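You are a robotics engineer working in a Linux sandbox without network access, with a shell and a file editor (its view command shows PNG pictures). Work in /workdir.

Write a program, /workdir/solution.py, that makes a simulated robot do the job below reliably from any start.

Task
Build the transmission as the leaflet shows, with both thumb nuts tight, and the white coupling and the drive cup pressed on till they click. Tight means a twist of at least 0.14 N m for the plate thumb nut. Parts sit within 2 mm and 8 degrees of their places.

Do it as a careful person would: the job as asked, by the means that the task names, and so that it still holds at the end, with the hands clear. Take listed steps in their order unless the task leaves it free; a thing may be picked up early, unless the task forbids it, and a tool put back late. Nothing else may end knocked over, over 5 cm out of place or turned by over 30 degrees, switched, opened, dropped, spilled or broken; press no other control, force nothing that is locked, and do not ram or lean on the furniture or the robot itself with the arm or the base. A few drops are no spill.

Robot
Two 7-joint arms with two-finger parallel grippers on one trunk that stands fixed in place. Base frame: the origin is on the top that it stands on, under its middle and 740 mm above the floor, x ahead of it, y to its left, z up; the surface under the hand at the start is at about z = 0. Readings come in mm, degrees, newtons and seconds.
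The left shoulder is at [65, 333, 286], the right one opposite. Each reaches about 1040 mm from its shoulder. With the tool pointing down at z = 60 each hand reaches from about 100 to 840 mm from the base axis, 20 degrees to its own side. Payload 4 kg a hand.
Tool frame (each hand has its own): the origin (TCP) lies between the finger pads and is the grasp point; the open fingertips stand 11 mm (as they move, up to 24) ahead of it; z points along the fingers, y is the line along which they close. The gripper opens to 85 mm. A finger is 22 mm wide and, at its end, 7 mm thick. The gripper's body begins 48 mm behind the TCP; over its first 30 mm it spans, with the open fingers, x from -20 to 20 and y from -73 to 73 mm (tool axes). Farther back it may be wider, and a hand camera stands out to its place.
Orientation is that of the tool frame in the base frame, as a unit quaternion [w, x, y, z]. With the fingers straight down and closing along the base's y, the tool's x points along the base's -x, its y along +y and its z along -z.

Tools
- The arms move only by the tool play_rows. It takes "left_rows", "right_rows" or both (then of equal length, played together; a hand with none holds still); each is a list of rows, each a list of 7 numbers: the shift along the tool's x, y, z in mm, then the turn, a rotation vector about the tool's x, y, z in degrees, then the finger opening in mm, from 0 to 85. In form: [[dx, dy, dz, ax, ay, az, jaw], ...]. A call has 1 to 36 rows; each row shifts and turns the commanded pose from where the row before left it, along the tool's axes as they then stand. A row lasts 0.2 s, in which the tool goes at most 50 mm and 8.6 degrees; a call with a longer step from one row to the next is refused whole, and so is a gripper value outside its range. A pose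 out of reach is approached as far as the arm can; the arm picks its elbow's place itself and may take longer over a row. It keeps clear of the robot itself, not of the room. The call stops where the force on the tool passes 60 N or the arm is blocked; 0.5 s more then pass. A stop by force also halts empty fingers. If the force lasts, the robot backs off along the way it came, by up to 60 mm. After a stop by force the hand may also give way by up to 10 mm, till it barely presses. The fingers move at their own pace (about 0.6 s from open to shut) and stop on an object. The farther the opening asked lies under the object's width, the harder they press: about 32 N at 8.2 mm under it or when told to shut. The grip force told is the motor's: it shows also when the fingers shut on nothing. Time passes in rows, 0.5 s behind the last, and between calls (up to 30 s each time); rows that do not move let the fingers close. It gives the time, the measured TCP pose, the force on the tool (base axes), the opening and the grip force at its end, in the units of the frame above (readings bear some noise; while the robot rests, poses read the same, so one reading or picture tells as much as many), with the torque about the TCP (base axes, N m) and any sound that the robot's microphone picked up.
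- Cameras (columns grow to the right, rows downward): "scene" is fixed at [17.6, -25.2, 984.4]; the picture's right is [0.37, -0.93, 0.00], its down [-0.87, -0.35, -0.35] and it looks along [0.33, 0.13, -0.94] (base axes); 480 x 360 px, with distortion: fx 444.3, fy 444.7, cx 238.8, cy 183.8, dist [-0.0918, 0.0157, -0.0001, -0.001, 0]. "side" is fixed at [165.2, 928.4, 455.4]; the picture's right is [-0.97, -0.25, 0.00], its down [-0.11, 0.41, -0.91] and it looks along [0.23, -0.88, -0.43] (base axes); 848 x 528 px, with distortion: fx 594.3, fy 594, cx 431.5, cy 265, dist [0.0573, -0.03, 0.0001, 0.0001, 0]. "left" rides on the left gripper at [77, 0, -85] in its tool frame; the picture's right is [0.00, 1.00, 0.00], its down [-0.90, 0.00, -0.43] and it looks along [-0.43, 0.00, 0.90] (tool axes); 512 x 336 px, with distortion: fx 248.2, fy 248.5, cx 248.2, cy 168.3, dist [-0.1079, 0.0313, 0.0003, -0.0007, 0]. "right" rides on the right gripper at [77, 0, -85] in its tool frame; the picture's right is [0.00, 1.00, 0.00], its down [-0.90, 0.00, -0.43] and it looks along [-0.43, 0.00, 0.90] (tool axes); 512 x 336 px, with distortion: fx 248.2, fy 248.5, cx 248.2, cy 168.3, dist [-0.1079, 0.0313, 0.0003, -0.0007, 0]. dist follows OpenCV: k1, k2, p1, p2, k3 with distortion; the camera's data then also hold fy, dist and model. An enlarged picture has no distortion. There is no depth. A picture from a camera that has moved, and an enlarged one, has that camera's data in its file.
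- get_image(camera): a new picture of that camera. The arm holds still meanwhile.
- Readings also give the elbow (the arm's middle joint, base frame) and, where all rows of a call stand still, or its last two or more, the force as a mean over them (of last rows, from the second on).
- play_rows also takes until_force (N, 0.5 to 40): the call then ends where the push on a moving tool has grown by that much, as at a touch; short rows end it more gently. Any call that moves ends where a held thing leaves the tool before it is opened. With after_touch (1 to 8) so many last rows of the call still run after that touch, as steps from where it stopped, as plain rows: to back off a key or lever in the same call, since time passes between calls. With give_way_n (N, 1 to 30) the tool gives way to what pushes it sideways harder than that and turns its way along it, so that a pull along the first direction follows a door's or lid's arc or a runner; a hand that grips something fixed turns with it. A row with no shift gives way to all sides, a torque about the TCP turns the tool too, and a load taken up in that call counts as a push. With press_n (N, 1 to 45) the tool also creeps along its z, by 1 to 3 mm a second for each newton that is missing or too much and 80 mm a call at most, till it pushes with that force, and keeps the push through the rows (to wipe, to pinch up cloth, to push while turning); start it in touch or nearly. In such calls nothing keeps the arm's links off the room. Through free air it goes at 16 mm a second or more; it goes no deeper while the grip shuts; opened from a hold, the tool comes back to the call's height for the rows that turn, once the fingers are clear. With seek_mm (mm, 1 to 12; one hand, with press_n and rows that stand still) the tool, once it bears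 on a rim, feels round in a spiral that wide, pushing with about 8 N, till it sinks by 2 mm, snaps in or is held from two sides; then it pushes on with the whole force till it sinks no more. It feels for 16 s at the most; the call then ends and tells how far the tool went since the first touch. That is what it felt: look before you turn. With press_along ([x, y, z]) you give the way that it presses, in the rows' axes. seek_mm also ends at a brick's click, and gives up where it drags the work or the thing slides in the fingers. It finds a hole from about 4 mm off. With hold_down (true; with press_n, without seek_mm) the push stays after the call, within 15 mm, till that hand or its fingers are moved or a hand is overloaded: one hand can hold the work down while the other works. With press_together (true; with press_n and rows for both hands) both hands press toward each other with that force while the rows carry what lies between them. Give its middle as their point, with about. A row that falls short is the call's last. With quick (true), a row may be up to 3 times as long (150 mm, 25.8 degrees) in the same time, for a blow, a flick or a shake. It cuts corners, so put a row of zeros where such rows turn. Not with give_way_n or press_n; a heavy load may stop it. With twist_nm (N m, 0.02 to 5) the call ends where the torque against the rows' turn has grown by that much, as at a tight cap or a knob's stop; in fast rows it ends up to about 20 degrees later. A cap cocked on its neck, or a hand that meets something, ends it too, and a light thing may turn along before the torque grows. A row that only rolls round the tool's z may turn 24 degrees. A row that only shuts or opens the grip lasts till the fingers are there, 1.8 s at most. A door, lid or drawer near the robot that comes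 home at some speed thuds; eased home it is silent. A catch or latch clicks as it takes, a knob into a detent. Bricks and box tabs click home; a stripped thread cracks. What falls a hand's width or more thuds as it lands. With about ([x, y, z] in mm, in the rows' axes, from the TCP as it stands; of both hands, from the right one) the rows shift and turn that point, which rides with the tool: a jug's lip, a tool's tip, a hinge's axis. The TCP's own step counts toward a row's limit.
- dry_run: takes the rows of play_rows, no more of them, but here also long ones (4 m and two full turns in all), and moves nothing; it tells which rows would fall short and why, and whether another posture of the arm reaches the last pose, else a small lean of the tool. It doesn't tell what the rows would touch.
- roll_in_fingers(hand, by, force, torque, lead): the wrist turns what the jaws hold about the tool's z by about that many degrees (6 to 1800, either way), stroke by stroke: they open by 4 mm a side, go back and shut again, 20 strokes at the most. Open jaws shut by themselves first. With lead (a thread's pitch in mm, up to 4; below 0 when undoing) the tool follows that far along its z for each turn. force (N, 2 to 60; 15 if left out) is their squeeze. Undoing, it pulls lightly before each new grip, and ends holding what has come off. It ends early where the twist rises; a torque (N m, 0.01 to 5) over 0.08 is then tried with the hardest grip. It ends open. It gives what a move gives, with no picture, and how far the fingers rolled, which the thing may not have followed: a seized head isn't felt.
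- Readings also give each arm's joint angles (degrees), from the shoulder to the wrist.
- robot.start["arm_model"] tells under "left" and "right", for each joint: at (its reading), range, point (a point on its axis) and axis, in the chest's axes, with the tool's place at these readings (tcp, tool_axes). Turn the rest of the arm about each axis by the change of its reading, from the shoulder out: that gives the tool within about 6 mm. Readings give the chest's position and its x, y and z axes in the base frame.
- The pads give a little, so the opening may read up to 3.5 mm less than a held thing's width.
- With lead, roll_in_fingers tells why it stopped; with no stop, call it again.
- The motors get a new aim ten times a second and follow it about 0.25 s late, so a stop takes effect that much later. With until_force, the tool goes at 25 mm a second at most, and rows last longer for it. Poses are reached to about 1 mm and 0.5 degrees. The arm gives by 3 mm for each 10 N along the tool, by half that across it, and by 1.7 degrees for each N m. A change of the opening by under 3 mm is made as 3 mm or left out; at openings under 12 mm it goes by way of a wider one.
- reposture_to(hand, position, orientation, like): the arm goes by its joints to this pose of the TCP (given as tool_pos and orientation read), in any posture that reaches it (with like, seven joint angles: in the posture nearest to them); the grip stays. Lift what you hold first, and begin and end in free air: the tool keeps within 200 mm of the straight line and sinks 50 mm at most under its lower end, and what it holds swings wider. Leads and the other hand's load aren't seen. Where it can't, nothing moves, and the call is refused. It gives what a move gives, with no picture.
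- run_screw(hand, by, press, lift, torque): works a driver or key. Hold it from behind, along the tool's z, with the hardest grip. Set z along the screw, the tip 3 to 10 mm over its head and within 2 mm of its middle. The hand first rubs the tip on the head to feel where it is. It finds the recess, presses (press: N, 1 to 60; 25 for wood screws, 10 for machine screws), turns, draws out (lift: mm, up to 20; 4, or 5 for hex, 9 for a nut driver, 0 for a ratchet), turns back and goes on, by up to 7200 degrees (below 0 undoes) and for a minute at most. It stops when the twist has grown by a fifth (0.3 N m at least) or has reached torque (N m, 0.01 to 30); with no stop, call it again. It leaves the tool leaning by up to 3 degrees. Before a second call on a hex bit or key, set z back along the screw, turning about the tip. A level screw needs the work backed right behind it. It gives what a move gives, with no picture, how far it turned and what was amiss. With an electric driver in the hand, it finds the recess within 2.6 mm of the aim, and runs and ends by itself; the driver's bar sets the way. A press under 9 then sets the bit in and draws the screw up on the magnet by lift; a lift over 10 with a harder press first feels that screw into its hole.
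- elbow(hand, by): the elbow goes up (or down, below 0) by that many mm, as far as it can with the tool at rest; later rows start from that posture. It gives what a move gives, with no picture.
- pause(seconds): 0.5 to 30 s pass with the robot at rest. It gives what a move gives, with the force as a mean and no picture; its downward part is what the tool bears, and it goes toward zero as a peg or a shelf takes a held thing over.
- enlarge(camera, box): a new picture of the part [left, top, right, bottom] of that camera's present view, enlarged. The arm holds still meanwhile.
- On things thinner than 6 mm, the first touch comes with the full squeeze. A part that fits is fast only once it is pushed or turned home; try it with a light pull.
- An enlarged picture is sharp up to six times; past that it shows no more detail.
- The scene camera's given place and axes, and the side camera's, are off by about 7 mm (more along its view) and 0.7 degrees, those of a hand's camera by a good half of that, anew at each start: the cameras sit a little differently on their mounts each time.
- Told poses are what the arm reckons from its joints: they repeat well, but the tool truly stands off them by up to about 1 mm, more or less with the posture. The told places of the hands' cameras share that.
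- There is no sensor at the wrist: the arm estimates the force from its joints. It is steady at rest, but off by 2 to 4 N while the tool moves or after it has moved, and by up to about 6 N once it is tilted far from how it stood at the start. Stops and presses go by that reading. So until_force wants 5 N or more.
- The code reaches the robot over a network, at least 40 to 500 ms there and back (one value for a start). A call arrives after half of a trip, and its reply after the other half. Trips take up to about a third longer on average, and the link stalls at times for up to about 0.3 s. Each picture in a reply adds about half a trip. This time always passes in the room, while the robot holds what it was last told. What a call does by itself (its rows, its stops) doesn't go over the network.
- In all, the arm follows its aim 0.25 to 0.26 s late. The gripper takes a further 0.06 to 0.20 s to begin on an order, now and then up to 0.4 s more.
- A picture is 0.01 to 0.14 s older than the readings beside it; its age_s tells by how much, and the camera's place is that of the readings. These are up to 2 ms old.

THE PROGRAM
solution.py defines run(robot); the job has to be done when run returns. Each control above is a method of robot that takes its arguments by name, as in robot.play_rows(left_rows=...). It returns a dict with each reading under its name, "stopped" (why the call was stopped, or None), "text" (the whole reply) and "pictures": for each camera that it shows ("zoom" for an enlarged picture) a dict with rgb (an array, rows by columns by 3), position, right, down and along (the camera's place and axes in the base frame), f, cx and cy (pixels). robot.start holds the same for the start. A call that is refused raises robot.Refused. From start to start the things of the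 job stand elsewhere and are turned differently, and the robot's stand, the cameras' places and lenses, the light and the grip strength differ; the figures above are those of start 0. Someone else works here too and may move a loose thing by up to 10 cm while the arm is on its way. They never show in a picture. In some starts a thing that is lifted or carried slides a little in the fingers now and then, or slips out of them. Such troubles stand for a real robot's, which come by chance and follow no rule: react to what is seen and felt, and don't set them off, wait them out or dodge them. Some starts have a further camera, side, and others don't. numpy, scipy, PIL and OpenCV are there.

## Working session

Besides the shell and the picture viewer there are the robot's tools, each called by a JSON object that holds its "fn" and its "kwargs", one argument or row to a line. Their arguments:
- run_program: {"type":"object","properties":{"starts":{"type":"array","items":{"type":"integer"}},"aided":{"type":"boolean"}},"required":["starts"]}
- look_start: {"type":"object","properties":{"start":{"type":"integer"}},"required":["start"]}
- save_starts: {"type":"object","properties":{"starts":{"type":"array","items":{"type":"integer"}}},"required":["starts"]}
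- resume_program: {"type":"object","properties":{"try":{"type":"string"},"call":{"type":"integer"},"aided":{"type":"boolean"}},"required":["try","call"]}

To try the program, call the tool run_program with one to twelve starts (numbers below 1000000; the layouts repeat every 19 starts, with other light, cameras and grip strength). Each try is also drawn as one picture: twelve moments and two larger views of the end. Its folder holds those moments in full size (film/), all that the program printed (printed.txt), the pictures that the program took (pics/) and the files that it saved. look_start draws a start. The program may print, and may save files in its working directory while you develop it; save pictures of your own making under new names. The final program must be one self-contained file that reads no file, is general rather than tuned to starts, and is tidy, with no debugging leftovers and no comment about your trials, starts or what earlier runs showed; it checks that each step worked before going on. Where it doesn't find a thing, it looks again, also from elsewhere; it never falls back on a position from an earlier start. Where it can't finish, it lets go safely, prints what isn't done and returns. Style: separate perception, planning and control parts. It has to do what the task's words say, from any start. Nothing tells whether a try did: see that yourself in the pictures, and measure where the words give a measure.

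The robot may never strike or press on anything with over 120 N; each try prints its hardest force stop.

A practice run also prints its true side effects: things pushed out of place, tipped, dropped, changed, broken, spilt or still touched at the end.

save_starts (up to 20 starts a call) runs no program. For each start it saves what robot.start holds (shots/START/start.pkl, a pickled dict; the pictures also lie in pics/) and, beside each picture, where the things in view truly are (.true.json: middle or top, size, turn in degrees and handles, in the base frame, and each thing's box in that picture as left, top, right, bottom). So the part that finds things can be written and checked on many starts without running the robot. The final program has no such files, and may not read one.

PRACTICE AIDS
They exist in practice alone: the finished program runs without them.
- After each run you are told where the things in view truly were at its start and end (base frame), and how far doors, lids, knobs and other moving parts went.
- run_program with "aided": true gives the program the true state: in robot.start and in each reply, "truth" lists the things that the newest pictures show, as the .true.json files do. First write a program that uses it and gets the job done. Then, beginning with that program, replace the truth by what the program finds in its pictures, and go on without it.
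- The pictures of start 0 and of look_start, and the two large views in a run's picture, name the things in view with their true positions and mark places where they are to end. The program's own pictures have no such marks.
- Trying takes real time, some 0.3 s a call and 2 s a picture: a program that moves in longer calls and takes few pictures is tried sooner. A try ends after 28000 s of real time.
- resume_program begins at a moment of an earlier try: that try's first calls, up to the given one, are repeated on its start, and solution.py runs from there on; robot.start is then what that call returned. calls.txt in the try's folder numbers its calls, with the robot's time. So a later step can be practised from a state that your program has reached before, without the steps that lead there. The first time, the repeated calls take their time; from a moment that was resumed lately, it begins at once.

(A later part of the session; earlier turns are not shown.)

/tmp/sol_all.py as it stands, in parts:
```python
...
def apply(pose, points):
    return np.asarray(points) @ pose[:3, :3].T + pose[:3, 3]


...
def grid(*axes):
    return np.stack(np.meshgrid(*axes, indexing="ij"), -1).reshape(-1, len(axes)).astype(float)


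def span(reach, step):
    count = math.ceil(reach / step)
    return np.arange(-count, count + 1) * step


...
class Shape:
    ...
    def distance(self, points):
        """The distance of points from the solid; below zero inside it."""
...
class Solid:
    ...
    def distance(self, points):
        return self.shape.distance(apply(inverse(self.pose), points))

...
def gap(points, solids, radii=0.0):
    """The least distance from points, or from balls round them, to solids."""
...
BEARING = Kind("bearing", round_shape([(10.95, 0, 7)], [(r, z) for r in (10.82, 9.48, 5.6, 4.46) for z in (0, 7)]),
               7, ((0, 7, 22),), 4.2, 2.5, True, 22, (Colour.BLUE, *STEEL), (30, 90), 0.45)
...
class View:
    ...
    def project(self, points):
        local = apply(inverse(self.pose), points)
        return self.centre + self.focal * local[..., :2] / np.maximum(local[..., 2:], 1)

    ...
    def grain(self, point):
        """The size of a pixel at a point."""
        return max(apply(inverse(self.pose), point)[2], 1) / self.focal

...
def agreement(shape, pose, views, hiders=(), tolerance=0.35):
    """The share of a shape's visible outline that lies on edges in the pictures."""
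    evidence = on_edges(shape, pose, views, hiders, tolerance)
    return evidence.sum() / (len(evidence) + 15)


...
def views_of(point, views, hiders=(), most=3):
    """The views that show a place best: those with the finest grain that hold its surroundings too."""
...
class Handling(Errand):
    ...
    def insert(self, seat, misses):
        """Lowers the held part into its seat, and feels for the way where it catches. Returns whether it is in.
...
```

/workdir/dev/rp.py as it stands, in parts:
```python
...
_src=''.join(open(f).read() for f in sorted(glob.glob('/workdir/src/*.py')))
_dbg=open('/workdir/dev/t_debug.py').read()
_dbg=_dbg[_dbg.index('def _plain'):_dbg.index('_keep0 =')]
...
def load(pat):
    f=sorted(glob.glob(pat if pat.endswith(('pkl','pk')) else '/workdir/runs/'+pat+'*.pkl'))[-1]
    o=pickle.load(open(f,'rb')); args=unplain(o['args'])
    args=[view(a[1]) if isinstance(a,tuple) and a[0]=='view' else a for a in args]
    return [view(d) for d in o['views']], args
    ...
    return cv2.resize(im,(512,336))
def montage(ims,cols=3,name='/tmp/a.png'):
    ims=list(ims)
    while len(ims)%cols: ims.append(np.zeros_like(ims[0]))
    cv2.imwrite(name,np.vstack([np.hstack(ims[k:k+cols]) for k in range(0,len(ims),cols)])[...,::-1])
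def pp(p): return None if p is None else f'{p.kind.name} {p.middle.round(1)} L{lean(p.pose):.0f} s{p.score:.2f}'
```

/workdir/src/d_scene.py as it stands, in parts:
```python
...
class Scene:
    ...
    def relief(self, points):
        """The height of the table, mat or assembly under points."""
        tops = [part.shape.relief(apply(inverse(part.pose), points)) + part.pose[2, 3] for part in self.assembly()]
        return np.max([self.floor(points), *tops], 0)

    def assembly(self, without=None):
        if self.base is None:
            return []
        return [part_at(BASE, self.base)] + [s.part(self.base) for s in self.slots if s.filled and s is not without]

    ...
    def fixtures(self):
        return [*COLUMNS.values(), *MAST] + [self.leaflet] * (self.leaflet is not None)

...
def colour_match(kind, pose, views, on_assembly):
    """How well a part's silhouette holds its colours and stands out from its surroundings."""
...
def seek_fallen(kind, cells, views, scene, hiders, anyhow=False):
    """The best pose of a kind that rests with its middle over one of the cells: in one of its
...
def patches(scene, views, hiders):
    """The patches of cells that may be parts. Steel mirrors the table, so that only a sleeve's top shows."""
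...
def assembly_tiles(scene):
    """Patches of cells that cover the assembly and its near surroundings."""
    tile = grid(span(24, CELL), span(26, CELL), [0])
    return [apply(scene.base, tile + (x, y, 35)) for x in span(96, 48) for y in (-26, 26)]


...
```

```bash
cd /workdir; cut -c1-210 runs/021_start101/printed.txt | awk -F'[][ ]' '$2>=350 || /^[A-Z]/' | grep -v '^ *$' | grep -v "  base d\|  hand d\|  seat d" | head -90
```

```text
[356 t505]   .. play_rows   stopped in row 3 (right hand): the held thing left the tool; the commanded pose is now the
upper motor bearing: the right arm was stopped: stopped in row 3 (right hand): the held thing left the tool; the commanded pose is now the measured one
[373 t526]   over d080 3.2s 12 views; missing [] new bearing [240. 102.   3.] L0 s0.71 ;
[373 t526] PLAN upper motor bearing 2.9s right from [295.11 269.32  17.78] lean 0 tilt 0 w 22 open 38 cost 0.9 
[378 t537]   again bearing d081 0.1s [295.87 268.06  14.04] lean 0.1 hd 0.0 moved [ 0.77 -1.27 -0.24] s0.83 
[381 t540]   there True [295.83 268.07  13.94] 0.83/0.84 d082
[387 t549]   .. reposture_to   stopped (right hand): the held thing left the tool; the commanded pose is now the measured
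upper motor bearing: the right arm was stopped: stopped (right hand): the held thing left the tool; the commanded pose is now the measured one
[404 t570]   over d085 24.9s 12 views; missing [] new bearing [249.  96.  18.] L0 s0.31 ;
[404 t570] PLAN upper motor bearing 3.7s right from [296.11 212.32  17.31] lean 0 tilt 0 w 22 open 38 cost 0.9 
[409 t604]   again bearing d086 0.1s [296.25 210.74  10.45] lean 0.0 hd 0.0 moved [ 0.14 -1.58 -3.36] s0.52 
[412 t606]   there True [295.93 211.87  13.87] 0.75/0.81 d087
[427 t625]   touch bearing over 1.1 [ 0.33 -0.17] F [ 1.2 -0.4 -0.6]
[433 t630]   slot d093 0.1s bearing misfit [ 0.41 -0.18  1.3 ] s0.84 
[433 t630] PLAN upper idler bearing 2.4s right from [248.67  96.43  17.52] lean 0 tilt 0 w 22 open 38 cost 1.2 
[438 t639]   again bearing d094 0.5s [239.72 101.92   8.99] lean 0.0 hd -0.0 moved [-8.95  5.49 -5.03] s0.40 
upper idler bearing: the bearing lies otherwise than it seemed
[439 t641] PLAN upper idler bearing 2.9s right from [239.72 101.92  12.49] lean 0 tilt 0 w 22 open 31 cost 2.1 
[444 t647]   again bearing d095 0.1s [239.18 102.18   2.6 ] lean 0.0 hd 0.0 moved [-0.55  0.26 -6.39] s0.57 
[447 t650]   there True [239.32 102.03   0.52] 0.00/0.00 d096
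[462 t666]   touch bearing over 1.3 [0.49 0.04] F [ 0.7 -0.8 -0.2]
[468 t671]   slot d102 0.1s bearing misfit [0.18 0.16 0.53] s0.79 
[468 t671] PLAN upper axle bearing 1.4s right from [240.05 101.7    3.51] lean 0 tilt 0 w 22 open 31 cost 1.7 
[473 t676]   again bearing d103 1.3s None
upper axle bearing: the bearing is no longer where it was
[490 t703]   over d105 19.0s 12 views; missing ['bearing'] new 
[506 t742]   over d107 16.6s 12 views; missing ['bearing'] new 
[512 t791]   again bearing d108 1.7s None
[518 t827]   again bearing d109 1.7s None
[561 t860]   over d111 51.8s 32 views; missing ['bearing'] new 
[567 t908]   again bearing d112 1.8s None
[585 t942]   over d113 4.8s 12 views; missing ['bearing'] new 
[601 t973]   over d114 11.1s 12 views; missing [] new bearing [421. -45.  18.] L0 s0.24 ;
[607 t1005]   again bearing d115 1.4s None
[623 t1033]   over d117 13.1s 12 views; missing [] new bearing [319.  82.  76.] L9 s0.45 ;
[629 t1066]   again bearing d118 1.8s [308.55  81.71  59.41] lean 19.2 hd 3.3 moved [ -8.86  -0.07 -13.37] s0.53 
[629 t1066] NO PLAN upper axle bearing 69.8s
upper axle bearing: the bearing can't be gripped where it seems to lie
[645 t1117]   over d120 21.8s 12 views; missing [] new bearing [313.  54.  69.] L43 s0.42 ;
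[651 t1158]   again bearing d121 0.8s [311.3   52.31  62.53] lean 39.9 hd 18.3 moved [ 0.04 -0.69 -3.61] s0.38 
[651 t1158] NO PLAN upper axle bearing 59.7s
[651 t1158] DRAG bearing 0.5s left [313.39  53.12  65.21] [-73.91 -30.61   0.  ] 0
[673 t1220]   over d123 16.9s 12 views; missing ['bearing'] new 
[716 t1272]   over d125 65.6s 32 views; missing ['bearing'] new 
[722 t1320]   again bearing d126 2.2s None
[728 t1368]   again bearing d127 1.9s [288.73   8.21  21.96] lean 89.6 hd -161.3 moved [-0.06  0.74 -0.72] s0.26 
[728 t1368] PLAN upper axle bearing 17.7s left from [285.26   7.72  21.98] lean 90 tilt 50 w 22 open 38 cost 10.2 RELAY
[734 t1399]   again bearing d128 1.1s None
upper axle bearing: the bearing is no longer where it was
[751 t1422]   over d130 16.4s 12 views; missing [] new bearing [313.  53.  74.] L59 s0.31 ;
[757 t1458]   again bearing d131 1.9s [311.    56.12  58.43] lean 20.0 hd -32.3 moved [ -1.01   2.76 -12.68] s0.49 
[757 t1458] NO PLAN upper axle bearing 80.1s
[757 t1458] DRAG bearing 0.7s left [311.88  55.32  61.72] [-73.91 -30.61   0.  ] 0
[779 t1523]   over d133 23.2s 12 views; missing ['bearing'] new 
[822 t1581]   over d135 47.7s 32 views; missing ['bearing'] new 
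[839 t1637]   over d136 5.1s 12 views; missing ['bearing'] new 
[855 t1670]   over d137 12.1s 12 views; missing ['bearing'] new 
[871 t1712]   over d139 14.0s 12 views; missing [] new bearing [319.  82.  77.] L11 s0.38 ;
[877 t1746]   again bearing d140 2.1s [308.55  81.09  68.32] lean 45.6 hd 8.2 moved [-7.7  -0.34 -5.94] s0.35 
[877 t1746] PLAN upper axle bearing 23.7s right from [311.04  81.3   70.77] lean 46 tilt 22 w 22 open 38 cost 3.6 RELAY
[882 t1779]   again bearing d141 1.5s [318.62  83.34  67.83] lean 4.7 hd 0.0 moved [7.4  1.81 0.55] s0.37 
upper axle bearing: the bearing lies otherwise than it seemed
[883 t1782] PLAN upper axle bearing 1.2s right from [318.44  83.11  71.32] lean 5 tilt 0 w 22 open 38 cost 0.2 
[888 t1787]   again bearing d142 0.6s [311.93  82.81  63.11] lean 7.5 hd -0.2 moved [-6.86 -0.6  -4.74] s0.45 
upper axle bearing: the bearing lies otherwise than it seemed
[889 t1789] PLAN upper axle bearing 29.7s right from [311.59  82.51  66.58] lean 8 tilt -10 w 22 open 38 cost 3.3 RELAY
[894 t1822]   again bearing d143 0.6s [310.49  83.08  60.9 ] lean 3.4 hd 0.1 moved [-1.23  0.41 -2.18] s0.63 
[897 t1825]   there True [310.46  83.02  60.86] 0.50/0.65 d144
upper axle bearing: the fingers did not get hold of the bearing
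[918 t1849]   over d146 25.1s 12 views; missing ['bearing'] new 
[961 t1906]   over d148 54.4s 32 views; missing ['bearing'] new 
[979 t1964]   over d149 5.3s 12 views; missing ['bearing'] new 
[995 t1997]   over d150 11.6s 12 views; missing ['bearing'] new 
[1011 t2037]   over d152 13.7s 12 views; missing [] new bearing [318.  80.  78.] L30 s0.38 ;
[1017 t2072]   again bearing d153 1.8s [310.85  81.5   63.54] lean 2.3 hd 0.0 moved [ -7.63   1.35 -11.29] s0.48 
[1017 t2072] PLAN upper axle bearing 6.9s right from [310.71  81.51  67.04] lean 2 tilt 0 w 22 open 38 cost 1.9 
[1022 t2087]   again bearing d154 0.6s [310.68  82.6   61.21] lean 3.1 hd 0.0 moved [-0.18  0.99 -2.33] s0.70 
[1025 t2089]   there True [310.12  82.    59.83] 0.00/0.00 d155
upper axle bearing: the fingers did not get hold of the bearing
[1046 t2118]   over d157 24.8s 12 views; missing ['bearing'] new 
[1089 t2174]   over d159 45.1s 32 views; missing ['bearing'] new 
[1095 t2222]   again bearing d160 1.9s None
[1113 t2284]   over d161 4.8s 12 views; missing ['bearing'] new 
[1129 t2315]   over d162 10.9s 12 views; missing ['bearing'] new 
[1145 t2355]   over d164 14.6s 12 views; missing ['bearing'] new 
[1151 t2401]   again bearing d165 2.0s [309.89  83.46  62.42] lean 22.0 hd -88.6 moved [ -9.63   1.52 -12.63] s0.40 
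[1151 t2401] NO PLAN upper axle bearing 72.2s
[1151 t2401] DRAG bearing 1.5s left [310.01  82.15  65.66] [-73.91 -30.61   0.  ] 25
[1174 t2482]   over d167 25.8s 12 views; missing ['bearing'] new 
[1217 t2543]   over d169 65.5s 32 views; missing ['bearing'] new 
```

```bash
cd /workdir; cut -c1-210 runs/021_start102/printed.txt | awk -F'[][ ]' '$2>=545 || /^[A-Z]/' | grep -v '^ *$' | head -14; tail -22 runs/021_start102/log.txt | cut -c1-200 | head -12; cat src/g_arm.py
```

```text
[547 t1162]   .. play_rows  snap None
[553 t1168]   base d128 0.1s [282.95 -81.2   -0.97] lean 0.0 hd -89.8 moved [-0.17  0.05 -0.3 ] s0.83
[553 t1168]   slot d129 0.1s drive cup misfit [0.65 1.36 1.14] s0.43 
[553 t1168] PLAN coupling 4.5s left from [ 103.7  -222.19    7.12] lean 0 tilt -15 w 16 open 32 cost 5.5 
coupling: there is no free way for the arm
[557 t1180] PLAN coupling 4.7s left from [ 103.7  -222.19    7.12] lean 0 tilt -15 w 16 open 32 cost 5.6 
coupling: there is no free way for the arm
[561 t1190] PLAN coupling 4.4s left from [ 103.7  -222.19    7.12] lean 0 tilt -15 w 16 open 32 cost 5.6 
coupling: there is no free way for the arm
[565 t1199] PLAN coupling 4.3s left from [ 103.7  -222.19    7.12] lean 0 tilt -15 w 16 open 32 cost 5.6 
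coupling: there is no free way for the arm
[569 t1208] PLAN coupling 4.4s left from [ 103.7  -222.19    7.12] lean 0 tilt -15 w 16 open 32 cost 5.6 
coupling: there is no free way for the arm
[573 t1218] PLAN coupling 4.7s left from [ 103.7  -222.19    7.12] lean 0 tilt -15 w 16 open 32 cost 5.6 
590 t1261.4 play_rows left [0. 0. 0. 0. 0. 0.] 32.0 {} -> [ 175.9 -215.8  128. ] F[ 1.  -0.4 -0.4] M[ 0.01 -0.09  0.04] w32.0 {}
591 t1262.4 play_rows left [ 0.01 -0.01 -0.   -0.02 -0.05  0.  ] 32.0 {} -> [ 176.4 -215.8  128.2] F[ 0.7  0.  -0.9] M[ 0.01 -0.17  0.09] w32.0 {}
593 t1265.1 play_rows left [0. 0. 0. 0. 0. 0.] 32.0 {} -> [ 176.2 -215.6  127.6] F[ 0.7 -0.6 -1.1] M[ 0.1  -0.16  0.06] w32.0 {}
594 t1270.0 play_rows left [0. 0. 0. 0. 0. 0.] 32.0 {} -> [ 176.1 -215.6  127.6] F[ 0.7 -0.6 -1. ] M[ 0.1  -0.16  0.06] w32.0 {}
595 t1271.1 play_rows left [ 0.07 -0.09  0.02  0.02  0.07 -0.01] 32.0 {} -> [ 176.2 -215.6  127.6] F[ 0.6 -0.5 -1.1] M[ 0.09 -0.17  0.07] w32.0 {}
597 t1273.8 play_rows left [0. 0. 0. 0. 0. 0.] 32.0 {} -> [ 176.2 -215.6  127.6] F[ 0.7 -0.6 -1.1] M[ 0.08 -0.16  0.07] w32.0 {}
598 t1278.5 play_rows left [0. 0. 0. 0. 0. 0.] 32.0 {} -> [ 176.2 -215.6  127.6] F[ 0.6 -0.5 -1.2] M[ 0.08 -0.19  0.08] w32.0 {}
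599 t1279.5 play_rows left [-0.02 -0.08 -0.08  0.    0.05 -0.01] 32.0 {} -> [ 176.2 -215.6  127.6] F[ 0.7 -0.5 -1.2] M[ 0.08 -0.17  0.07] w32.0 {}
601 t1282.4 play_rows left [0. 0. 0. 0. 0. 0.] 32.0 {} -> [ 176.2 -215.6  127.6] F[ 0.6 -0.5 -1.1] M[ 0.07 -0.17  0.08] w32.0 {}
602 t1287.2 play_rows left [0. 0. 0. 0. 0. 0.] 32.0 {} -> [ 176.2 -215.6  127.6] F[ 0.6 -0.6 -1.2] M[ 0.09 -0.18  0.07] w32.0 {}
603 t1288.2 play_rows left [-0.01 -0.08 -0.08  0.    0.05 -0.01] 32.0 {} -> [ 176.2 -215.6  127.6] F[ 0.7 -0.5 -1.2] M[ 0.07 -0.18  0.06] w32.0 {}
605 t1290.9 play_rows left [0. 0. 0. 0. 0. 0.] 32.0 {} -> [ 176.1 -215.6  127.6] F[ 0.7 -0.6 -1.1] M[ 0.08 -0.18  0.06] w32.0 {}
# ======================================================================================
# Control: one arm
# ======================================================================================

TOUCH = 6.0  # N; the least push that the arm tells from its own friction


class Link:
    """The calls to the robot, the newest readings and the sounds heard lately."""

    def __init__(self, robot):
        self.robot, self.readings, self.heard = robot, dict(robot.start), ""

    def call(self, control, **arguments):
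        try:
            reply = getattr(self.robot, control)(**arguments)
        except self.robot.Refused as refusal:
            raise Trouble(f"{control} was refused: {refusal}") from None
        self.readings.update(reply)
        self.heard += str(reply.get("heard") or "")
        return reply


class Arm:
    """One arm. Its moves are reckoned from the commanded pose, about which friction scatters the true one."""

    def __init__(self, link, hand):
        self.link, self.hand = link, hand
        start = link.robot.start
        self.chain, self.camera = Chain(start, hand), Camera(start["pictures"][hand], self.told)
        self.aim, self.samples = self.pose, 1
        self.jaw = min(self.opening, FULL_OPENING)
        self.load = None  # the held part, with its pose in the tool's frame

    def reading(self, name):
        return np.array(self.link.readings[f"{self.hand}_{name}"], float)

    @property
    def told(self):
        rotation = Rotation.from_quat(np.roll(self.reading("orientation"), -1))
        return frame(rotation.as_matrix(), self.reading("tool_pos"))

    @property
    def pose(self):
        return shift(*self.camera.bias) @ self.told

    @property
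    def joints(self):
        return self.reading("joint angles")

    @property
    def opening(self):
        return float(self.reading("grip_width"))

    def riders(self, tool=np.eye(4)):
        """The fingers and the held part."""
        fingers = Solid(finger_shape(self.opening), tool)
        return [fingers, part_at(self.load.kind, tool @ self.load.pose)] if self.load else [fingers]

    def outline(self):
        """Points on the hand and the held part, in the tool's frame."""
        points = [hand_points(round(min(self.opening, FULL_OPENING)))[::4]]
        points += [apply(self.load.pose, self.load.shape.edges[::5, :3])] if self.load else []
        return np.vstack(points)

    def arrive(self, goal=None):
        """Averages the measured pose into the commanded one; without a goal, the two are taken to agree."""
        if goal is None or np.linalg.norm((self.pose - goal)[:3, 3]) > 2:
            self.aim, self.samples = self.pose, 1
        else:
            self.samples = min(self.samples + 1, 5)
            self.aim = goal @ twist(untwist(inverse(goal) @ self.pose) / self.samples)

    def play(self, rows, **options):
        rows = [[float(value) for value in row] + [float(self.jaw)] for row in rows]
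        return self.link.call("play_rows", **{f"{self.hand}_rows": rows}, **options)

    def move(self, goal, stride=40.0, **options):
        """Goes straight to a pose. Returns why the move was stopped, or None."""
        whole = untwist(inverse(self.aim) @ goal)
        count = max(1, math.ceil(max(np.linalg.norm(whole[:3]) / stride, np.linalg.norm(whole[3:]) / 8)))
        poses = [twist(whole * k / count) for k in range(count + 1)]
        rows = [untwist(inverse(a) @ b) for a, b in zip(poses, poses[1:])]
        stops = (self.play(rows[first:first + 36], **options)["stopped"] for first in range(0, count, 36))
        stopped = next(filter(None, stops), None)
        self.arrive(None if stopped else goal)
        return stopped

    def go(self, goal, stride=40.0):
        """Goes straight to a pose through free air."""
        if stopped := self.move(goal, stride):
            raise Trouble(f"the {self.hand} arm was stopped: {stopped}")

    def rise(self, height, stride=25.0):
        self.go(shift(z=height) @ self.aim, stride)

    def clear(self):
        """Goes straight up till the hand and its load are over everything on the table."""
        height = TRAVEL_HEIGHT - apply(self.aim, self.outline())[:, 2].min()
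        if height > 1:
            self.rise(height, 15)

    def feel(self, goal, stride=2.0):
        """Goes straight to a pose, or till it touches something. Returns whether it did."""
        return bool(self.move(goal, stride, until_force=TOUCH))

    def press(self, force, rows=np.zeros((3, 6)), **options):
        """Pushes straight down with a force through the rows."""
        reply = self.play(rows, press_n=force, press_along=(-self.pose[2, :3]).tolist(), **options)
        self.arrive()
        return reply

    def swing(self, goal, joints):
        """Goes to a pose by the joints."""
        quaternion = np.roll(Rotation.from_matrix(goal[:3, :3]).as_quat(), 1)
        reply = self.link.call("reposture_to", hand=self.hand, position=(goal[:3, 3] - self.camera.bias).tolist(),
                               orientation=quaternion.tolist(), like=joints.tolist())
        self.samples = 1
        self.arrive(goal)
        if reply["stopped"]:
            raise Trouble(f"the {self.hand} arm was stopped: {reply['stopped']}")

    def roll(self, degrees, torque):
        """Screws what is between the fingers on. Returns whether it got tight."""
        reply = self.link.call("roll_in_fingers", hand=self.hand, by=degrees, force=15, torque=torque, lead=PITCH)
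        self.arrive()
        if reply["stopped"] and "torque asked" not in reply["stopped"]:
            raise Trouble(f"the turning was stopped: {reply['stopped']}")
        return bool(reply["stopped"])

    def set_jaw(self, opening):
        self.jaw = min(max(opening, 0.0), FULL_OPENING)
        self.play([np.zeros(6)])

    def picture(self, box, see_load=False):
        reply = self.link.call("enlarge", camera=self.hand, box=[int(round(value)) for value in box])
        self.camera.learn(reply["pictures"]["zoom"], self.told)
        view = View(reply["pictures"]["zoom"], self.camera)
        view.blockers = self.riders(view.tool)[:1 if see_load else None]
        return view

    def look_at(self, points, see_load=False):
        return self.picture(self.camera.box_around(points, self.pose), see_load)


# ======================================================================================
# Control: both arms, travel and looking round
# ======================================================================================

SURVEY_BOXES = ((80, 0, 256, 116), (240, 0, 416, 116), (80, 104, 256, 220), (240, 104, 416, 220))


class Crew:
    """Both arms, of which one works while the other is parked."""

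    def __init__(self, robot, scene):
        self.link, self.scene = Link(robot), scene
        self.arms = {hand: Arm(self.link, hand) for hand in COLUMNS}
        self.busy = None

    def room(self, hand, without=None):
        other = next(arm for arm in self.arms.values() if arm.hand != hand)
        return Room(self.scene, hand, self.arms[hand].chain, arm_solids(other.chain, PARKED), without)

    def postures(self):
        return {hand: arm.joints if hand == self.busy else PARKED for hand, arm in self.arms.items()}

    def begin(self):
        """Lifts both hands high over the table and parks the right one."""
        for arm in self.arms.values():
            arm.rise(max(0, 330 - arm.aim[2, 3]))
        self.swing(self.arms["right"], PARKED)
        self.busy = "left"

    def engage(self, hand):
        if self.busy != hand:
            self.park()
        self.busy = hand
        return self.arms[hand]

    def park(self):
        if self.busy:
            arm = self.arms[self.busy]
            self.travel(arm, arm.chain.forward(PARKED)[0], PARKED)
        self.busy = None

    def swing(self, arm, joints, goal=None, splits=2):
        """Goes straight in the joints' space, in two halves where the whole way is refused."""
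        goal, start = arm.chain.forward(joints)[0] if goal is None else goal, arm.joints
        try:
            arm.swing(goal, joints)
        except Trouble:
            if not splits or abs(arm.joints - start).max() > 0.5:
                raise
            self.swing(arm, (start + joints) / 2, None, splits - 1)
            self.swing(arm, joints, goal, splits - 1)

    def travel(self, arm, goal, joints):
        *vias, _ = self.room(arm.hand).route(arm.joints, joints, arm.outline())
        for via in vias:
            self.swing(arm, via)
        if abs(joints - arm.joints).max() < 25:
            arm.go(goal, 30)
        else:
            self.swing(arm, joints, goal)

    def visit(self, arm, poses):
        """Goes to each of the poses at which the arm can stand, and yields there."""
        for pose in poses:
            joints = self.room(arm.hand).stand(pose, arm.outline())
            if joints is not None:
                self.travel(arm, pose, joints)
                yield pose

    def survey(self, hand, poses):
        arm = self.engage(hand)
        arm.set_jaw(FULL_OPENING)
        return [arm.picture(box) for _ in self.visit(arm, poses) for box in SURVEY_BOXES]

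    def sides(self, place):
        """The hand that can best look at a place from three sides, and its poses."""
        choices = {}
        for hand, arm in self.arms.items():
            room, poses = self.room(hand), search_poses(arm.camera, place)
            choices[hand] = [pose for pose in poses if room.stand(pose, hand_points(FULL_OPENING)) is not None][:3]
        return max(choices.items(), key=lambda choice: (len(choice[1]), choice[0] == self.busy))

    def survey_round(self, place):
        return self.survey(*self.sides(place))

    def close_up(self, points):
        hand, poses = self.sides(points.mean(0))
        arm = self.engage(hand)
        return [arm.look_at(points) for _ in self.visit(arm, poses)]

    def look(self, arm, hover, points):
        """Two close views of points, from poses near a hover pose."""
        scene = self.scene
        hiders = [solid for solid in scene.fixtures() + scene.loose if solid.distance(points.mean(0)) > 5]
        poses = lookouts(self.room(arm.hand), arm.camera, hover, arm.outline(), arm.riders(), hiders, points)
        return [arm.look_at(points) for _ in self.visit(arm, poses)]
```

```bash
cd /workdir/dev; cat rp.py; cat > /tmp/v1.py <<'E'
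import sys; sys.path.insert(0,'/workdir/dev')
from rp import *
ims=[]
for name,p in (('021_start101/d111',(499,199,11)),('021_start101/d113',(499,199,11)),('021_start101/d114',(499,199,11)),('021_start101/d085',(499,199,11)),('021_start100/d102',(369,-21,11)),('021_start100/d113',(369,-21,11))):
    views,args=load(name); p=np.array(p,float)
    ch=views_of(p,views)
    print(name,len(views),[round(v.grain(p),2) for v in ch], args[0].far, args[0].left, args[0].right)
    for v in ch:
        x,y=v.project(p).astype(int); r=int(40/v.grain(p)); im=np.pad(v.rgb,((r,r),(r,r),(0,0)))[y:y+2*r,x:x+2*r]
        im=cv2.resize(im,(240,240)); cv2.putText(im,name[4:],(2,12),0,0.4,(255,0,0)); ims.append(im)
while len(ims)%5: ims.append(ims[0]*0)
cv2.imwrite('/tmp/a.png',np.vstack([np.hstack(ims[i:i+5]) for i in range(0,len(ims),5)])[...,::-1])
E
python3 /tmp/v1.py
```

```text
# replay helpers: load debug pkls
import sys, pickle, glob, os, time
sys.path.insert(0,'/tmp')
_src=''.join(open(f).read() for f in sorted(glob.glob('/workdir/src/*.py')))
_dbg=open('/workdir/dev/t_debug.py').read()
_dbg=_dbg[_dbg.index('def _plain'):_dbg.index('_keep0 =')]
open('/tmp/sol_all.py','w').write(_src+_dbg.replace('_plain','plain').replace('_unplain','unplain'))
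from sol_all import *
import sol_all
np.set_printoptions(precision=2,suppress=True,linewidth=180)
class Cam:
    def __init__(s,d): s.correction,s.wood,s.mount=d['corr'],d['wood'],d['mount']
def view(d):
    t=d['told']; v=View(dict(rgb=cv2.imdecode(d['jpg'],1),f=d['f'],cx=d['centre'][0],cy=d['centre'][1],right=t[:3,0],down=t[:3,1],along=t[:3,2],position=t[:3,3]),Cam(d),unplain(d['blockers']))
    return v
def load(pat):
    f=sorted(glob.glob(pat if pat.endswith(('pkl','pk')) else '/workdir/runs/'+pat+'*.pkl'))[-1]
    o=pickle.load(open(f,'rb')); args=unplain(o['args'])
    args=[view(a[1]) if isinstance(a,tuple) and a[0]=='view' else a for a in args]
    return [view(d) for d in o['views']], args
def draw(v,items,hid=()):
    im=v.rgb.copy()
    for sh,pose,col in items:
        for x,y in v.project(v.outline(sh,pose,hid)[0]): im[int(round(y)),int(round(x))]=col
    return cv2.resize(im,(512,336))
def montage(ims,cols=3,name='/tmp/a.png'):
    ims=list(ims)
    while len(ims)%cols: ims.append(np.zeros_like(ims[0]))
    cv2.imwrite(name,np.vstack([np.hstack(ims[k:k+cols]) for k in range(0,len(ims),cols)])[...,::-1])
def pp(p): return None if p is None else f'{p.kind.name} {p.middle.round(1)} L{lean(p.pose):.0f} s{p.score:.2f}'
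021_start101/d111 32 [np.float64(0.61), np.float64(0.62)] 648.0 640.0 -572.0
021_start101/d113 12 [] 648.0 640.0 -572.0
021_start101/d114 12 [] 648.0 640.0 -572.0
021_start101/d085 12 [] 648.0 640.0 -572.0
021_start100/d102 12 [np.float64(0.42), np.float64(0.46), np.float64(0.48)] 646.0 590.0 -622.0
021_start100/d113 12 [np.float64(0.42), np.float64(0.47), np.float64(0.47)] 646.0 590.0 -622.0
```

View /tmp/a.png

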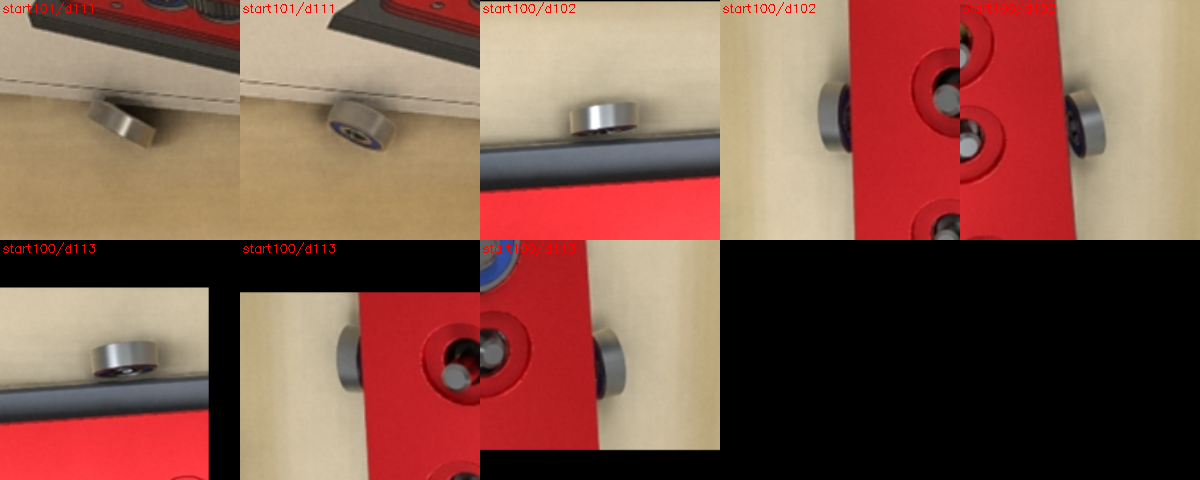

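```bash
cd /workdir/dev; sed -n 288,300p ../src/d_scene.py; cat > /tmp/v2.py <<'E'
import sys; sys.path.insert(0,'/workdir/dev')
from rp import *
ims=[]
for name,p in (('021_start101/d111',(499,199,11)),('021_start100/d102',(369,-21,11)),('021_start100/d113',(369,-21,11))):
    views,args=load(name); p=np.array(p,float); scene=args[0]
    hid=scene.fixtures()+scene.assembly()
    print(name,'leaflet dist',scene.leaflet.distance(p), 'relief',scene.relief(p[None]))
    for h in ([],hid):
        ch=views_of(p,views,h); print(' views',len(ch))
        if not ch: continue
        cells=p+grid(span(6,2),span(6,2),[0])
        for any_ in (False,True):
            g=seek_fallen(BEARING,cells,ch,scene,hid,any_)
            print('  ',any_,pp(g),'agree',round(agreement(g.shape,g.pose,ch,hid),2),'col',round(colour_match(BEARING,g.pose,ch,False),2),'gap',round(gap(apply(g.pose,g.shape.edges[::3,:3]),hid),1))
    for c in patches(scene,views,hid):
        if np.linalg.norm(c[:,:2]-p[:2],axis=1).min()<8: print('  patch',len(c),c.mean(0))
    for c in assembly_tiles(scene):
        if np.linalg.norm(c[:,:2]-p[:2],axis=1).min()<3:
            ch=views_of(c.mean(0),views); print('  tile',len(ch),pp(seek_fallen(BEARING,c,ch,scene,hid,True)))
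E
python3 /tmp/v2.py
```

```text
    if gap(apply(pose, kind.shape.edges[::3, :3]), hiders) < -4.5:
        usual *= 0.5
    usual *= 0.7 ** scene.refuted(part)
    colours = colour_match(kind, pose, views, scene.on_assembly(part))
    part.score = usual * colours * agreement(kind.shape, pose, views, hiders) / kind.crisp
    return part


def best_of(parts):
    return max(parts, key=lambda part: part.score)


def seek_upright(kind, cells, views, scene, hiders):
021_start101/d111 leaflet dist 9.067669653151881 relief [0.]
 views 2
   False bearing [498.  197.9  10.1] L90 s0.19 agree 0.56 col 0.46 gap 0.7
   True bearing [498.3 198.2   7.6] L90 s0.19 agree 0.64 col 0.46 gap -0.7
 views 2
   False bearing [498.  197.9  10.1] L90 s0.19 agree 0.56 col 0.46 gap 0.7
   True bearing [498.3 198.2   7.6] L90 s0.19 agree 0.64 col 0.46 gap -0.7
  patch 719 [505.4  210.56  14.  ]
021_start100/d102 leaflet dist 126.14240934833397 relief [0.]
 views 3
   False bearing [370.5 -22.3  10.7] L94 s0.29 agree 0.53 col 0.64 gap 2.8
   True bearing [370.5 -22.3  10.3] L94 s0.22 agree 0.53 col 0.64 gap 2.8
 views 3
   False bearing [370.5 -22.3  10.7] L94 s0.29 agree 0.53 col 0.64 gap 2.8
   True bearing [370.5 -22.3  10.3] L94 s0.22 agree 0.53 col 0.64 gap 2.8
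  patch 193 [370. -22.  14.]
  tile 3 bearing [370.5 -22.3  10.3] L94 s0.22
021_start100/d113 leaflet dist 126.14240934833397 relief [0.]
 views 3
   False bearing [364.4 -27.7  26.2] L96 s0.13 agree 0.31 col 0.48 gap -0.4
   True bearing [371.1 -22.1   9.8] L98 s0.18 agree 0.49 col 0.56 gap 3.3
 views 3
   False bearing [371.  -22.   10.6] L98 s0.23 agree 0.48 col 0.56 gap 3.1
   True bearing [371.1 -22.1   9.8] L98 s0.18 agree 0.49 col 0.56 gap 3.3
  patch 193 [369.88 -22.    14.  ]
  tile 3 bearing [320.3  -1.8  63.1] L24 s0.18
```

```bash
cd /workdir; sed -n 1,219p src/a_head.py; cat src/e_plan.py
```

```text
"""Builds the crawler transmission shown on the leaflet, with two arms and their hand cameras.

Parts of this file: geometry, the kit, perception, planning, control and the job.
Lengths are in mm and angles in degrees; a pose is a 4 x 4 matrix.
"""
import contextlib
import itertools
import math
from dataclasses import dataclass, field
from enum import IntEnum
from functools import cache, cached_property

import cv2
import numpy as np
from scipy import ndimage, optimize
from scipy.spatial.transform import Rotation


class Trouble(Exception):
    """A step did not go as planned, and may be tried again."""


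class GiveUp(Exception):
    """The job cannot be finished."""


# ======================================================================================
# Geometry
# ======================================================================================

def frame(rotation=np.eye(3), position=(0, 0, 0)):
    pose = np.eye(4)
    pose[:3, :3], pose[:3, 3] = rotation, position
    return pose


def inverse(pose):
    return np.linalg.inv(pose)


def apply(pose, points):
    return np.asarray(points) @ pose[:3, :3].T + pose[:3, 3]


def shift(x=0.0, y=0.0, z=0.0):
    return frame(position=(x, y, z))


def turn(axis, degrees):
    return frame(Rotation.from_euler(axis, degrees, degrees=True).as_matrix())


def twist(step):
    """The pose for a shift (first three numbers) and a rotation vector (last three)."""
    return frame(Rotation.from_rotvec(step[3:], degrees=True).as_matrix(), step[:3])


def untwist(pose):
    return np.r_[pose[:3, 3], Rotation.from_matrix(pose[:3, :3]).as_rotvec(degrees=True)]


def unit(vectors):
    return vectors / (np.linalg.norm(vectors, axis=-1, keepdims=True) + 1e-12)


def angle_between(a, b):
    return math.degrees(math.acos(np.clip(np.dot(a, b), -1, 1)))


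def lean(pose):
    """The angle between a pose's z and the vertical."""
    return angle_between(pose[:3, 2], (0, 0, 1))


def heading(pose):
    return math.degrees(math.atan2(pose[1, 0], pose[0, 0]))


def along(start, end):
    """A pose at the start whose z points to the end."""
    return frame(Rotation.align_vectors([end - start], [(0, 0, 1)])[0].as_matrix(), start)


def spun_like(pose, other):
    """The pose, turned about its z so that its x comes nearest to the other's."""
    return pose @ turn("z", heading(inverse(pose) @ other))


def grid(*axes):
    return np.stack(np.meshgrid(*axes, indexing="ij"), -1).reshape(-1, len(axes)).astype(float)


def span(reach, step):
    count = math.ceil(reach / step)
    return np.arange(-count, count + 1) * step


def circle(radius, z, x=0.0):
    """Edge samples (point and tangent) on a level circle."""
    angle = np.linspace(0, 2 * np.pi, max(16, int(5 * radius)), endpoint=False)
    cos, sin = np.cos(angle), np.sin(angle)
    return np.stack([x + radius * cos, radius * sin, z + 0 * angle, -sin, cos, 0 * angle], 1)


def line(start, end, step):
    start, end = np.array(start, float), np.array(end, float)
    count = max(2, int(np.linalg.norm(end - start) / step))
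    share = (np.arange(count) + 0.5)[:, None] / count
    return np.hstack([start + share * (end - start), np.tile(unit(end - start), (count, 1))])


def polygon(corners, z, step=2.5):
    return np.vstack([line((*a, z), (*b, z), step) for a, b in zip(corners, corners[1:] + corners[:1])])


class Shape:
    """A union of upright cylinders (x, y, radius, z0, z1) and boxes (low corner, high corner),
    with its sharp edges and, from the lowest up, its bores (x, radius, z0, z1)."""

    def __init__(self, edges=(), cylinders=(), boxes=(), bores=()):
        self.edges = np.vstack([np.zeros((0, 6)), *edges])
        self.cylinders, self.bores = list(cylinders), list(bores)
        self.boxes = [(np.array(low, float), np.array(high, float)) for low, high in boxes]
        bounds = self.boxes + [((x - r, y - r, z0), (x + r, y + r, z1)) for x, y, r, z0, z1 in self.cylinders]
        self.low, self.high = np.min([b[0] for b in bounds], 0), np.max([b[1] for b in bounds], 0)
        self.middle = (self.low + self.high) / 2
        self.size = np.linalg.norm(self.high - self.low) / 2

    def corners(self):
        return grid(*zip(self.low, self.high))

    def distance(self, points):
        """The distance of points from the solid; below zero inside it."""
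        nearest = np.full(points.shape[:-1], np.inf)
        gaps = [np.maximum(low - points, points - high) for low, high in self.boxes]
        for x, y, radius, z0, z1 in self.cylinders:
            gaps.append(np.stack([np.hypot(points[..., 0] - x, points[..., 1] - y) - radius,
                                  np.maximum(z0 - points[..., 2], points[..., 2] - z1)], -1))
        for gap in gaps:
            outside = np.sqrt((np.maximum(gap, 0) ** 2).sum(-1))
            nearest = np.minimum(nearest, outside + np.minimum(gap.max(-1), 0))
        return nearest

    def relief(self, points):
        """The height of the solid's top, straight over or under points."""
        flat, level = points[..., :2], np.full(points.shape[:-1], -np.inf)
        tops = [(((flat > low[:2]) & (flat < high[:2])).all(-1), high[2]) for low, high in self.boxes]
        tops += [(np.linalg.norm(flat - (x, y), axis=-1) < radius, z1) for x, y, radius, _, z1 in self.cylinders]
        for within, top in tops:
            level[within & (level < top)] = top
        for x, radius, z0, z1 in reversed(self.bores):
            level[(np.linalg.norm(flat - (x, 0), axis=-1) < radius) & (level == z1)] = z0
        return level

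    def hides(self, points, eye, margin):
        """Which points the solid, grown by a margin, hides from the eye."""
        points, hidden = points.copy(), np.zeros(len(points), bool)
        for x, radius, z0, z1 in self.bores:
            within = (np.hypot(points[:, 0] - x, points[:, 1]) < radius + 0.1) & \
                     (points[:, 2] > z0 - 0.1) & (points[:, 2] < z1)
            inner = points[within]
            points[within] = inner + (eye - inner) * ((z1 - inner[:, 2]) / (eye[2] - inner[:, 2]))[:, None]
            hidden |= within & (np.hypot(points[:, 0] - x, points[:, 1]) > radius + 0.1)
        ray = eye - points + 1e-9
        for low, high in self.boxes:
            a, b = (low - margin - points) / ray, (high + margin - points) / ray
            hidden |= np.maximum(np.minimum(a, b).max(1), 0) < np.minimum(np.maximum(a, b).min(1), 1)
        for x, y, radius, z0, z1 in self.cylinders:
            a, b = (z0 - margin - points[:, 2]) / ray[:, 2], (z1 + margin - points[:, 2]) / ray[:, 2]
            enter, leave = np.maximum(np.minimum(a, b), 0), np.minimum(np.maximum(a, b), 1)
            off, flat = points[:, :2] - (x, y), ray[:, :2]
            closest = np.clip(-(off * flat).sum(1) / (flat ** 2).sum(1), enter, leave)
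            hidden |= (enter < leave) & (((off + closest[:, None] * flat) ** 2).sum(1) < (radius + margin) ** 2)
        return hidden

    def outline(self, eye):
        """Samples of the edges and silhouettes that an eye sees."""
        samples = [self.edges]
        for x, y, radius, z0, z1 in self.cylinders:
            away = math.hypot(eye[0] - x, eye[1] - y)
            if away > radius + 0.15 * abs(eye[2] - z1):
                for side in (-1, 1):
                    angle = math.atan2(eye[1] - y, eye[0] - x) + side * math.acos(radius / away)
                    foot = (x + radius * math.cos(angle), y + radius * math.sin(angle))
                    step = 1.2 * math.hypot(away, eye[2] - z1) / away
                    samples.append(line((*foot, z0), (*foot, z1), step))
        samples = np.vstack(samples)
        return samples[~self.hides(samples[:, :3], eye, -0.15)]


@dataclass(eq=False)
class Solid:
    shape: Shape
    pose: np.ndarray

    @property
    def middle(self):
        return apply(self.pose, self.shape.middle)

    def corners(self):
        return apply(self.pose, self.shape.corners())

    def distance(self, points):
        return self.shape.distance(apply(inverse(self.pose), points))

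    def hides(self, points, eye, margin=0.7):
        back = inverse(self.pose)
        return self.shape.hides(apply(back, points), apply(back, eye), margin)


def gap(points, solids, radii=0.0):
    """The least distance from points, or from balls round them, to solids."""
    least = 60.0
    low, high = points.min(0), points.max(0)
    for solid in solids:
        middle = solid.middle
        if np.linalg.norm(np.clip(middle, low, high) - middle) < solid.shape.size + np.max(radii) + least:
            least = min(least, (solid.distance(points) - radii).min())
    return least
# ======================================================================================
# Planning: reach
# ======================================================================================

class Chain:
    """The kinematics of one arm."""

    def __init__(self, start, hand):
        model, chest = start["arm_model"][hand], np.array(start["chest position"], float)
        self.zero, self.limits = np.array(model["at"], float), np.array(model["range"], float)
        self.points, self.axes = np.array(model["point"]) + chest, unit(np.array(model["axis"], float))
        self.tool = frame(np.array(model["tool_axes"]).T, model["tcp"] + chest)
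        self.crosses = [np.cross(np.eye(3), axis) for axis in self.axes]

    def forward(self, joints):
        """The tool's pose, and a point on and the direction of each joint's axis."""
        rotation, offset, points, axes = np.eye(3), np.zeros(3), [], []
        for angle, point, axis, cross in zip(np.radians(joints - self.zero), self.points, self.axes, self.crosses):
            points.append(rotation @ point + offset)
            axes.append(rotation @ axis)
            rotation = rotation @ (np.eye(3) + math.sin(angle) * cross + (1 - math.cos(angle)) * cross @ cross)
            offset = points[-1] - rotation @ point
        return frame(rotation, offset) @ self.tool, np.array(points), np.array(axes)

    def solve(self, pose, near=None):
        """The joint angles for a tool pose with the elbow up, or None if the joints don't allow it."""
        wrist = pose[:3, 3] - WRIST_LENGTH * pose[:3, 2] - self.points[1]
        if not 230 < np.linalg.norm(wrist) < 735:
            return None
        if near is None:
            azimuth = math.degrees(math.atan2(wrist[1], wrist[0])) * self.axes[0][2]
            near = np.array([azimuth, 30, 0, 100, 0, 50, 0])
            near[6] = heading(inverse(self.forward(near)[0]) @ pose) * np.sign(self.axes[6] @ self.tool[:3, 2])
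        joints = np.array(near, float)
        for _ in range(25):
            now, points, axes = self.forward(joints)
            error = np.r_[pose[:3, 3] - now[:3, 3],
                          300 * Rotation.from_matrix(pose[:3, :3] @ now[:3, :3].T).as_rotvec(),
                          -300 * math.radians(joints[2])]
            if abs(error).max() < 0.3:
                joints = (joints + 180) % 360 - 180
                return joints if self.margin(joints) > 0 else None
            slope = np.vstack([np.cross(axes, now[:3, 3] - points).T, 300 * axes.T, 300 * np.eye(7)[2]])
            step = np.linalg.solve(slope.T @ slope + 50 * np.eye(7), slope.T @ error)
            joints += np.degrees(step / max(1, abs(step).max() / 0.5))
        return None

    def margin(self, joints):
        """How far the joints are from their ends, from a stretched elbow and from a straight wrist."""
        ends = np.minimum(joints - self.limits[:, 0], self.limits[:, 1] - joints) - (5, 5, 5, 2.5, 5, 4, 12)
        return min(ends.min(), joints[3] - 18, abs(joints[5]) - 9)
```

```bash
cd /workdir/dev; cat pl.py | head -40; cat pl2.py; ls ../runs/021_start102/state05*; grep -n "^55[3-9] \|^560" ../runs/021_start102/log.txt | cut -c1-170
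```

```text
from rp import *
def state(path):
    st=pickle.load(open('/workdir/runs/'+path+'.pkl','rb'))
    scene=unplain(st['scene'])
    chains={h:Chain(st['start'],h) for h in COLUMNS}
    def rooms(hand,without=None):
        other=[h for h in chains if h!=hand][0]
        return Room(scene,hand,chains[hand],arm_solids(chains[other],PARKED),without)
    return scene,rooms,{h:PARKED for h in COLUMNS},st['busy']
if __name__=='__main__':
  for path in sys.argv[1:]:
    scene,rooms,post_,busy=state(path)
    slot=[s for s in scene.slots if not s.done][0]
    print(path,slot.name,[pp(p) for p in scene.at_hand(slot.kind)])
    part=scene.at_hand(slot.kind)[0]; kind=part.kind
    print(' axis',part.pose[:3,2],'floor',scene.floor(part.middle[None]),'spots',[s[:2,3] for s in free_spots(scene)])
    for g in grips(kind):
        out=[]
        for hand in COLUMNS:
            room=rooms(hand,part); n=[0,0,0,0,0]
            bestg=-9
            for pose in spins(part.pose,kind):
                tool=pose@g.tool
                if lean(tool)<88: continue
                n[0]+=1
                if room.chain.solve(tool) is None: continue
                n[1]+=1
                if room.posture(tool) is None: continue
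                n[2]+=1
                cl=np.vstack([apply(tool,hand_points(g.width+9)),apply(tool,hand_points(g.width))])
                bestg=max(bestg,gap(cl,room.ground+room.built))
                if room.hand_cost(tool,g.width+9,g.width) is not None: n[3]+=1
            seat=slot.pose(scene.base)
            pl=best_stance(room,kind,spins(seat,kind),g,[g.width+8],PARKED,slot.mouth)
            pl2=best_stance(room,kind,[p for s in free_spots(scene) for p in spins(s,kind)[::2]],g,[g.width+8],PARKED,slot.mouth)
            out.append(f'{hand} {n[:4]} gnd {bestg:.1f} slot {pl is not None} spot {pl2 is not None}')
        if abs(g.tilt)>=30: print('  ',g.tilt,g.width,f'{g.cost:.1f}',g.tool[:3,3],out)
from pl import *
for path in sys.argv[1:]:
    scene,rooms,post_,busy=state(path)
    slot=[s for s in scene.slots if not s.done][0]
    t=time.time()
    try:
        r=plan_transfer(scene,slot,rooms,post_,busy)
        print(path,slot.name,pp(r.part),r.hand,'tilt',r.grip.tilt,'w',r.grip.width,r.grip.tool[:3,3],f'cost {r.cost:.1f}','pick lean',round(180-lean(r.pick.part@r.grip.tool)),'' if r.slot else f'RELAY {r.place.part[:3,3]} L{lean(r.place.part):.0f}',f'{time.time()-t:.0f}s')
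    except Trouble as e: print(path,e,f'{time.time()-t:.0f}s')
../runs/021_start102/state0513.pkl
../runs/021_start102/state0538.pkl
../runs/021_start102/state0553.pkl
../runs/021_start102/state0557.pkl
../runs/021_start102/state0561.pkl
../runs/021_start102/state0565.pkl
../runs/021_start102/state0569.pkl
../runs/021_start102/state0573.pkl
../runs/021_start102/state0577.pkl
../runs/021_start102/state0581.pkl
../runs/021_start102/state0585.pkl
../runs/021_start102/state0589.pkl
../runs/021_start102/state0593.pkl
../runs/021_start102/state0597.pkl
354:554 t1174.4 play_rows left [0. 0. 0. 0. 0. 0.] 32.0 {} -> [ 328.2 -109.   144.9] F[ 1.3  0.8 -0.2] M[0.01 0.05 0.03] w32.0 {}
355:555 t1176.5 reposture_to left   {} -> [ 175.6 -215.7  128.1] F[ 0.1 -0.1 -0.4] M[ 0.21 -0.18  0.09] w32.0 {}
356:557 t1179.6 play_rows left [0. 0. 0. 0. 0. 0.] 32.0 {} -> [ 175.6 -215.8  128.1] F[ 0.2  0.  -0.5] M[ 0.22 -0.19  0.11] w32.0 {}
357:558 t1185.3 play_rows left [0. 0. 0. 0. 0. 0.] 32.0 {} -> [ 175.6 -215.8  128.1] F[ 0.2  0.  -0.4] M[ 0.23 -0.18  0.11] w32.0 {}
358:559 t1186.3 play_rows left [-0.06  0.08  0.09  0.08  0.13 -0.09] 32.0 {} -> [ 175.6 -215.8  128.1] F[ 0.2 -0.1 -0.5] M[ 0.23 -0.18  0.1 ] w32.0 {}
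```

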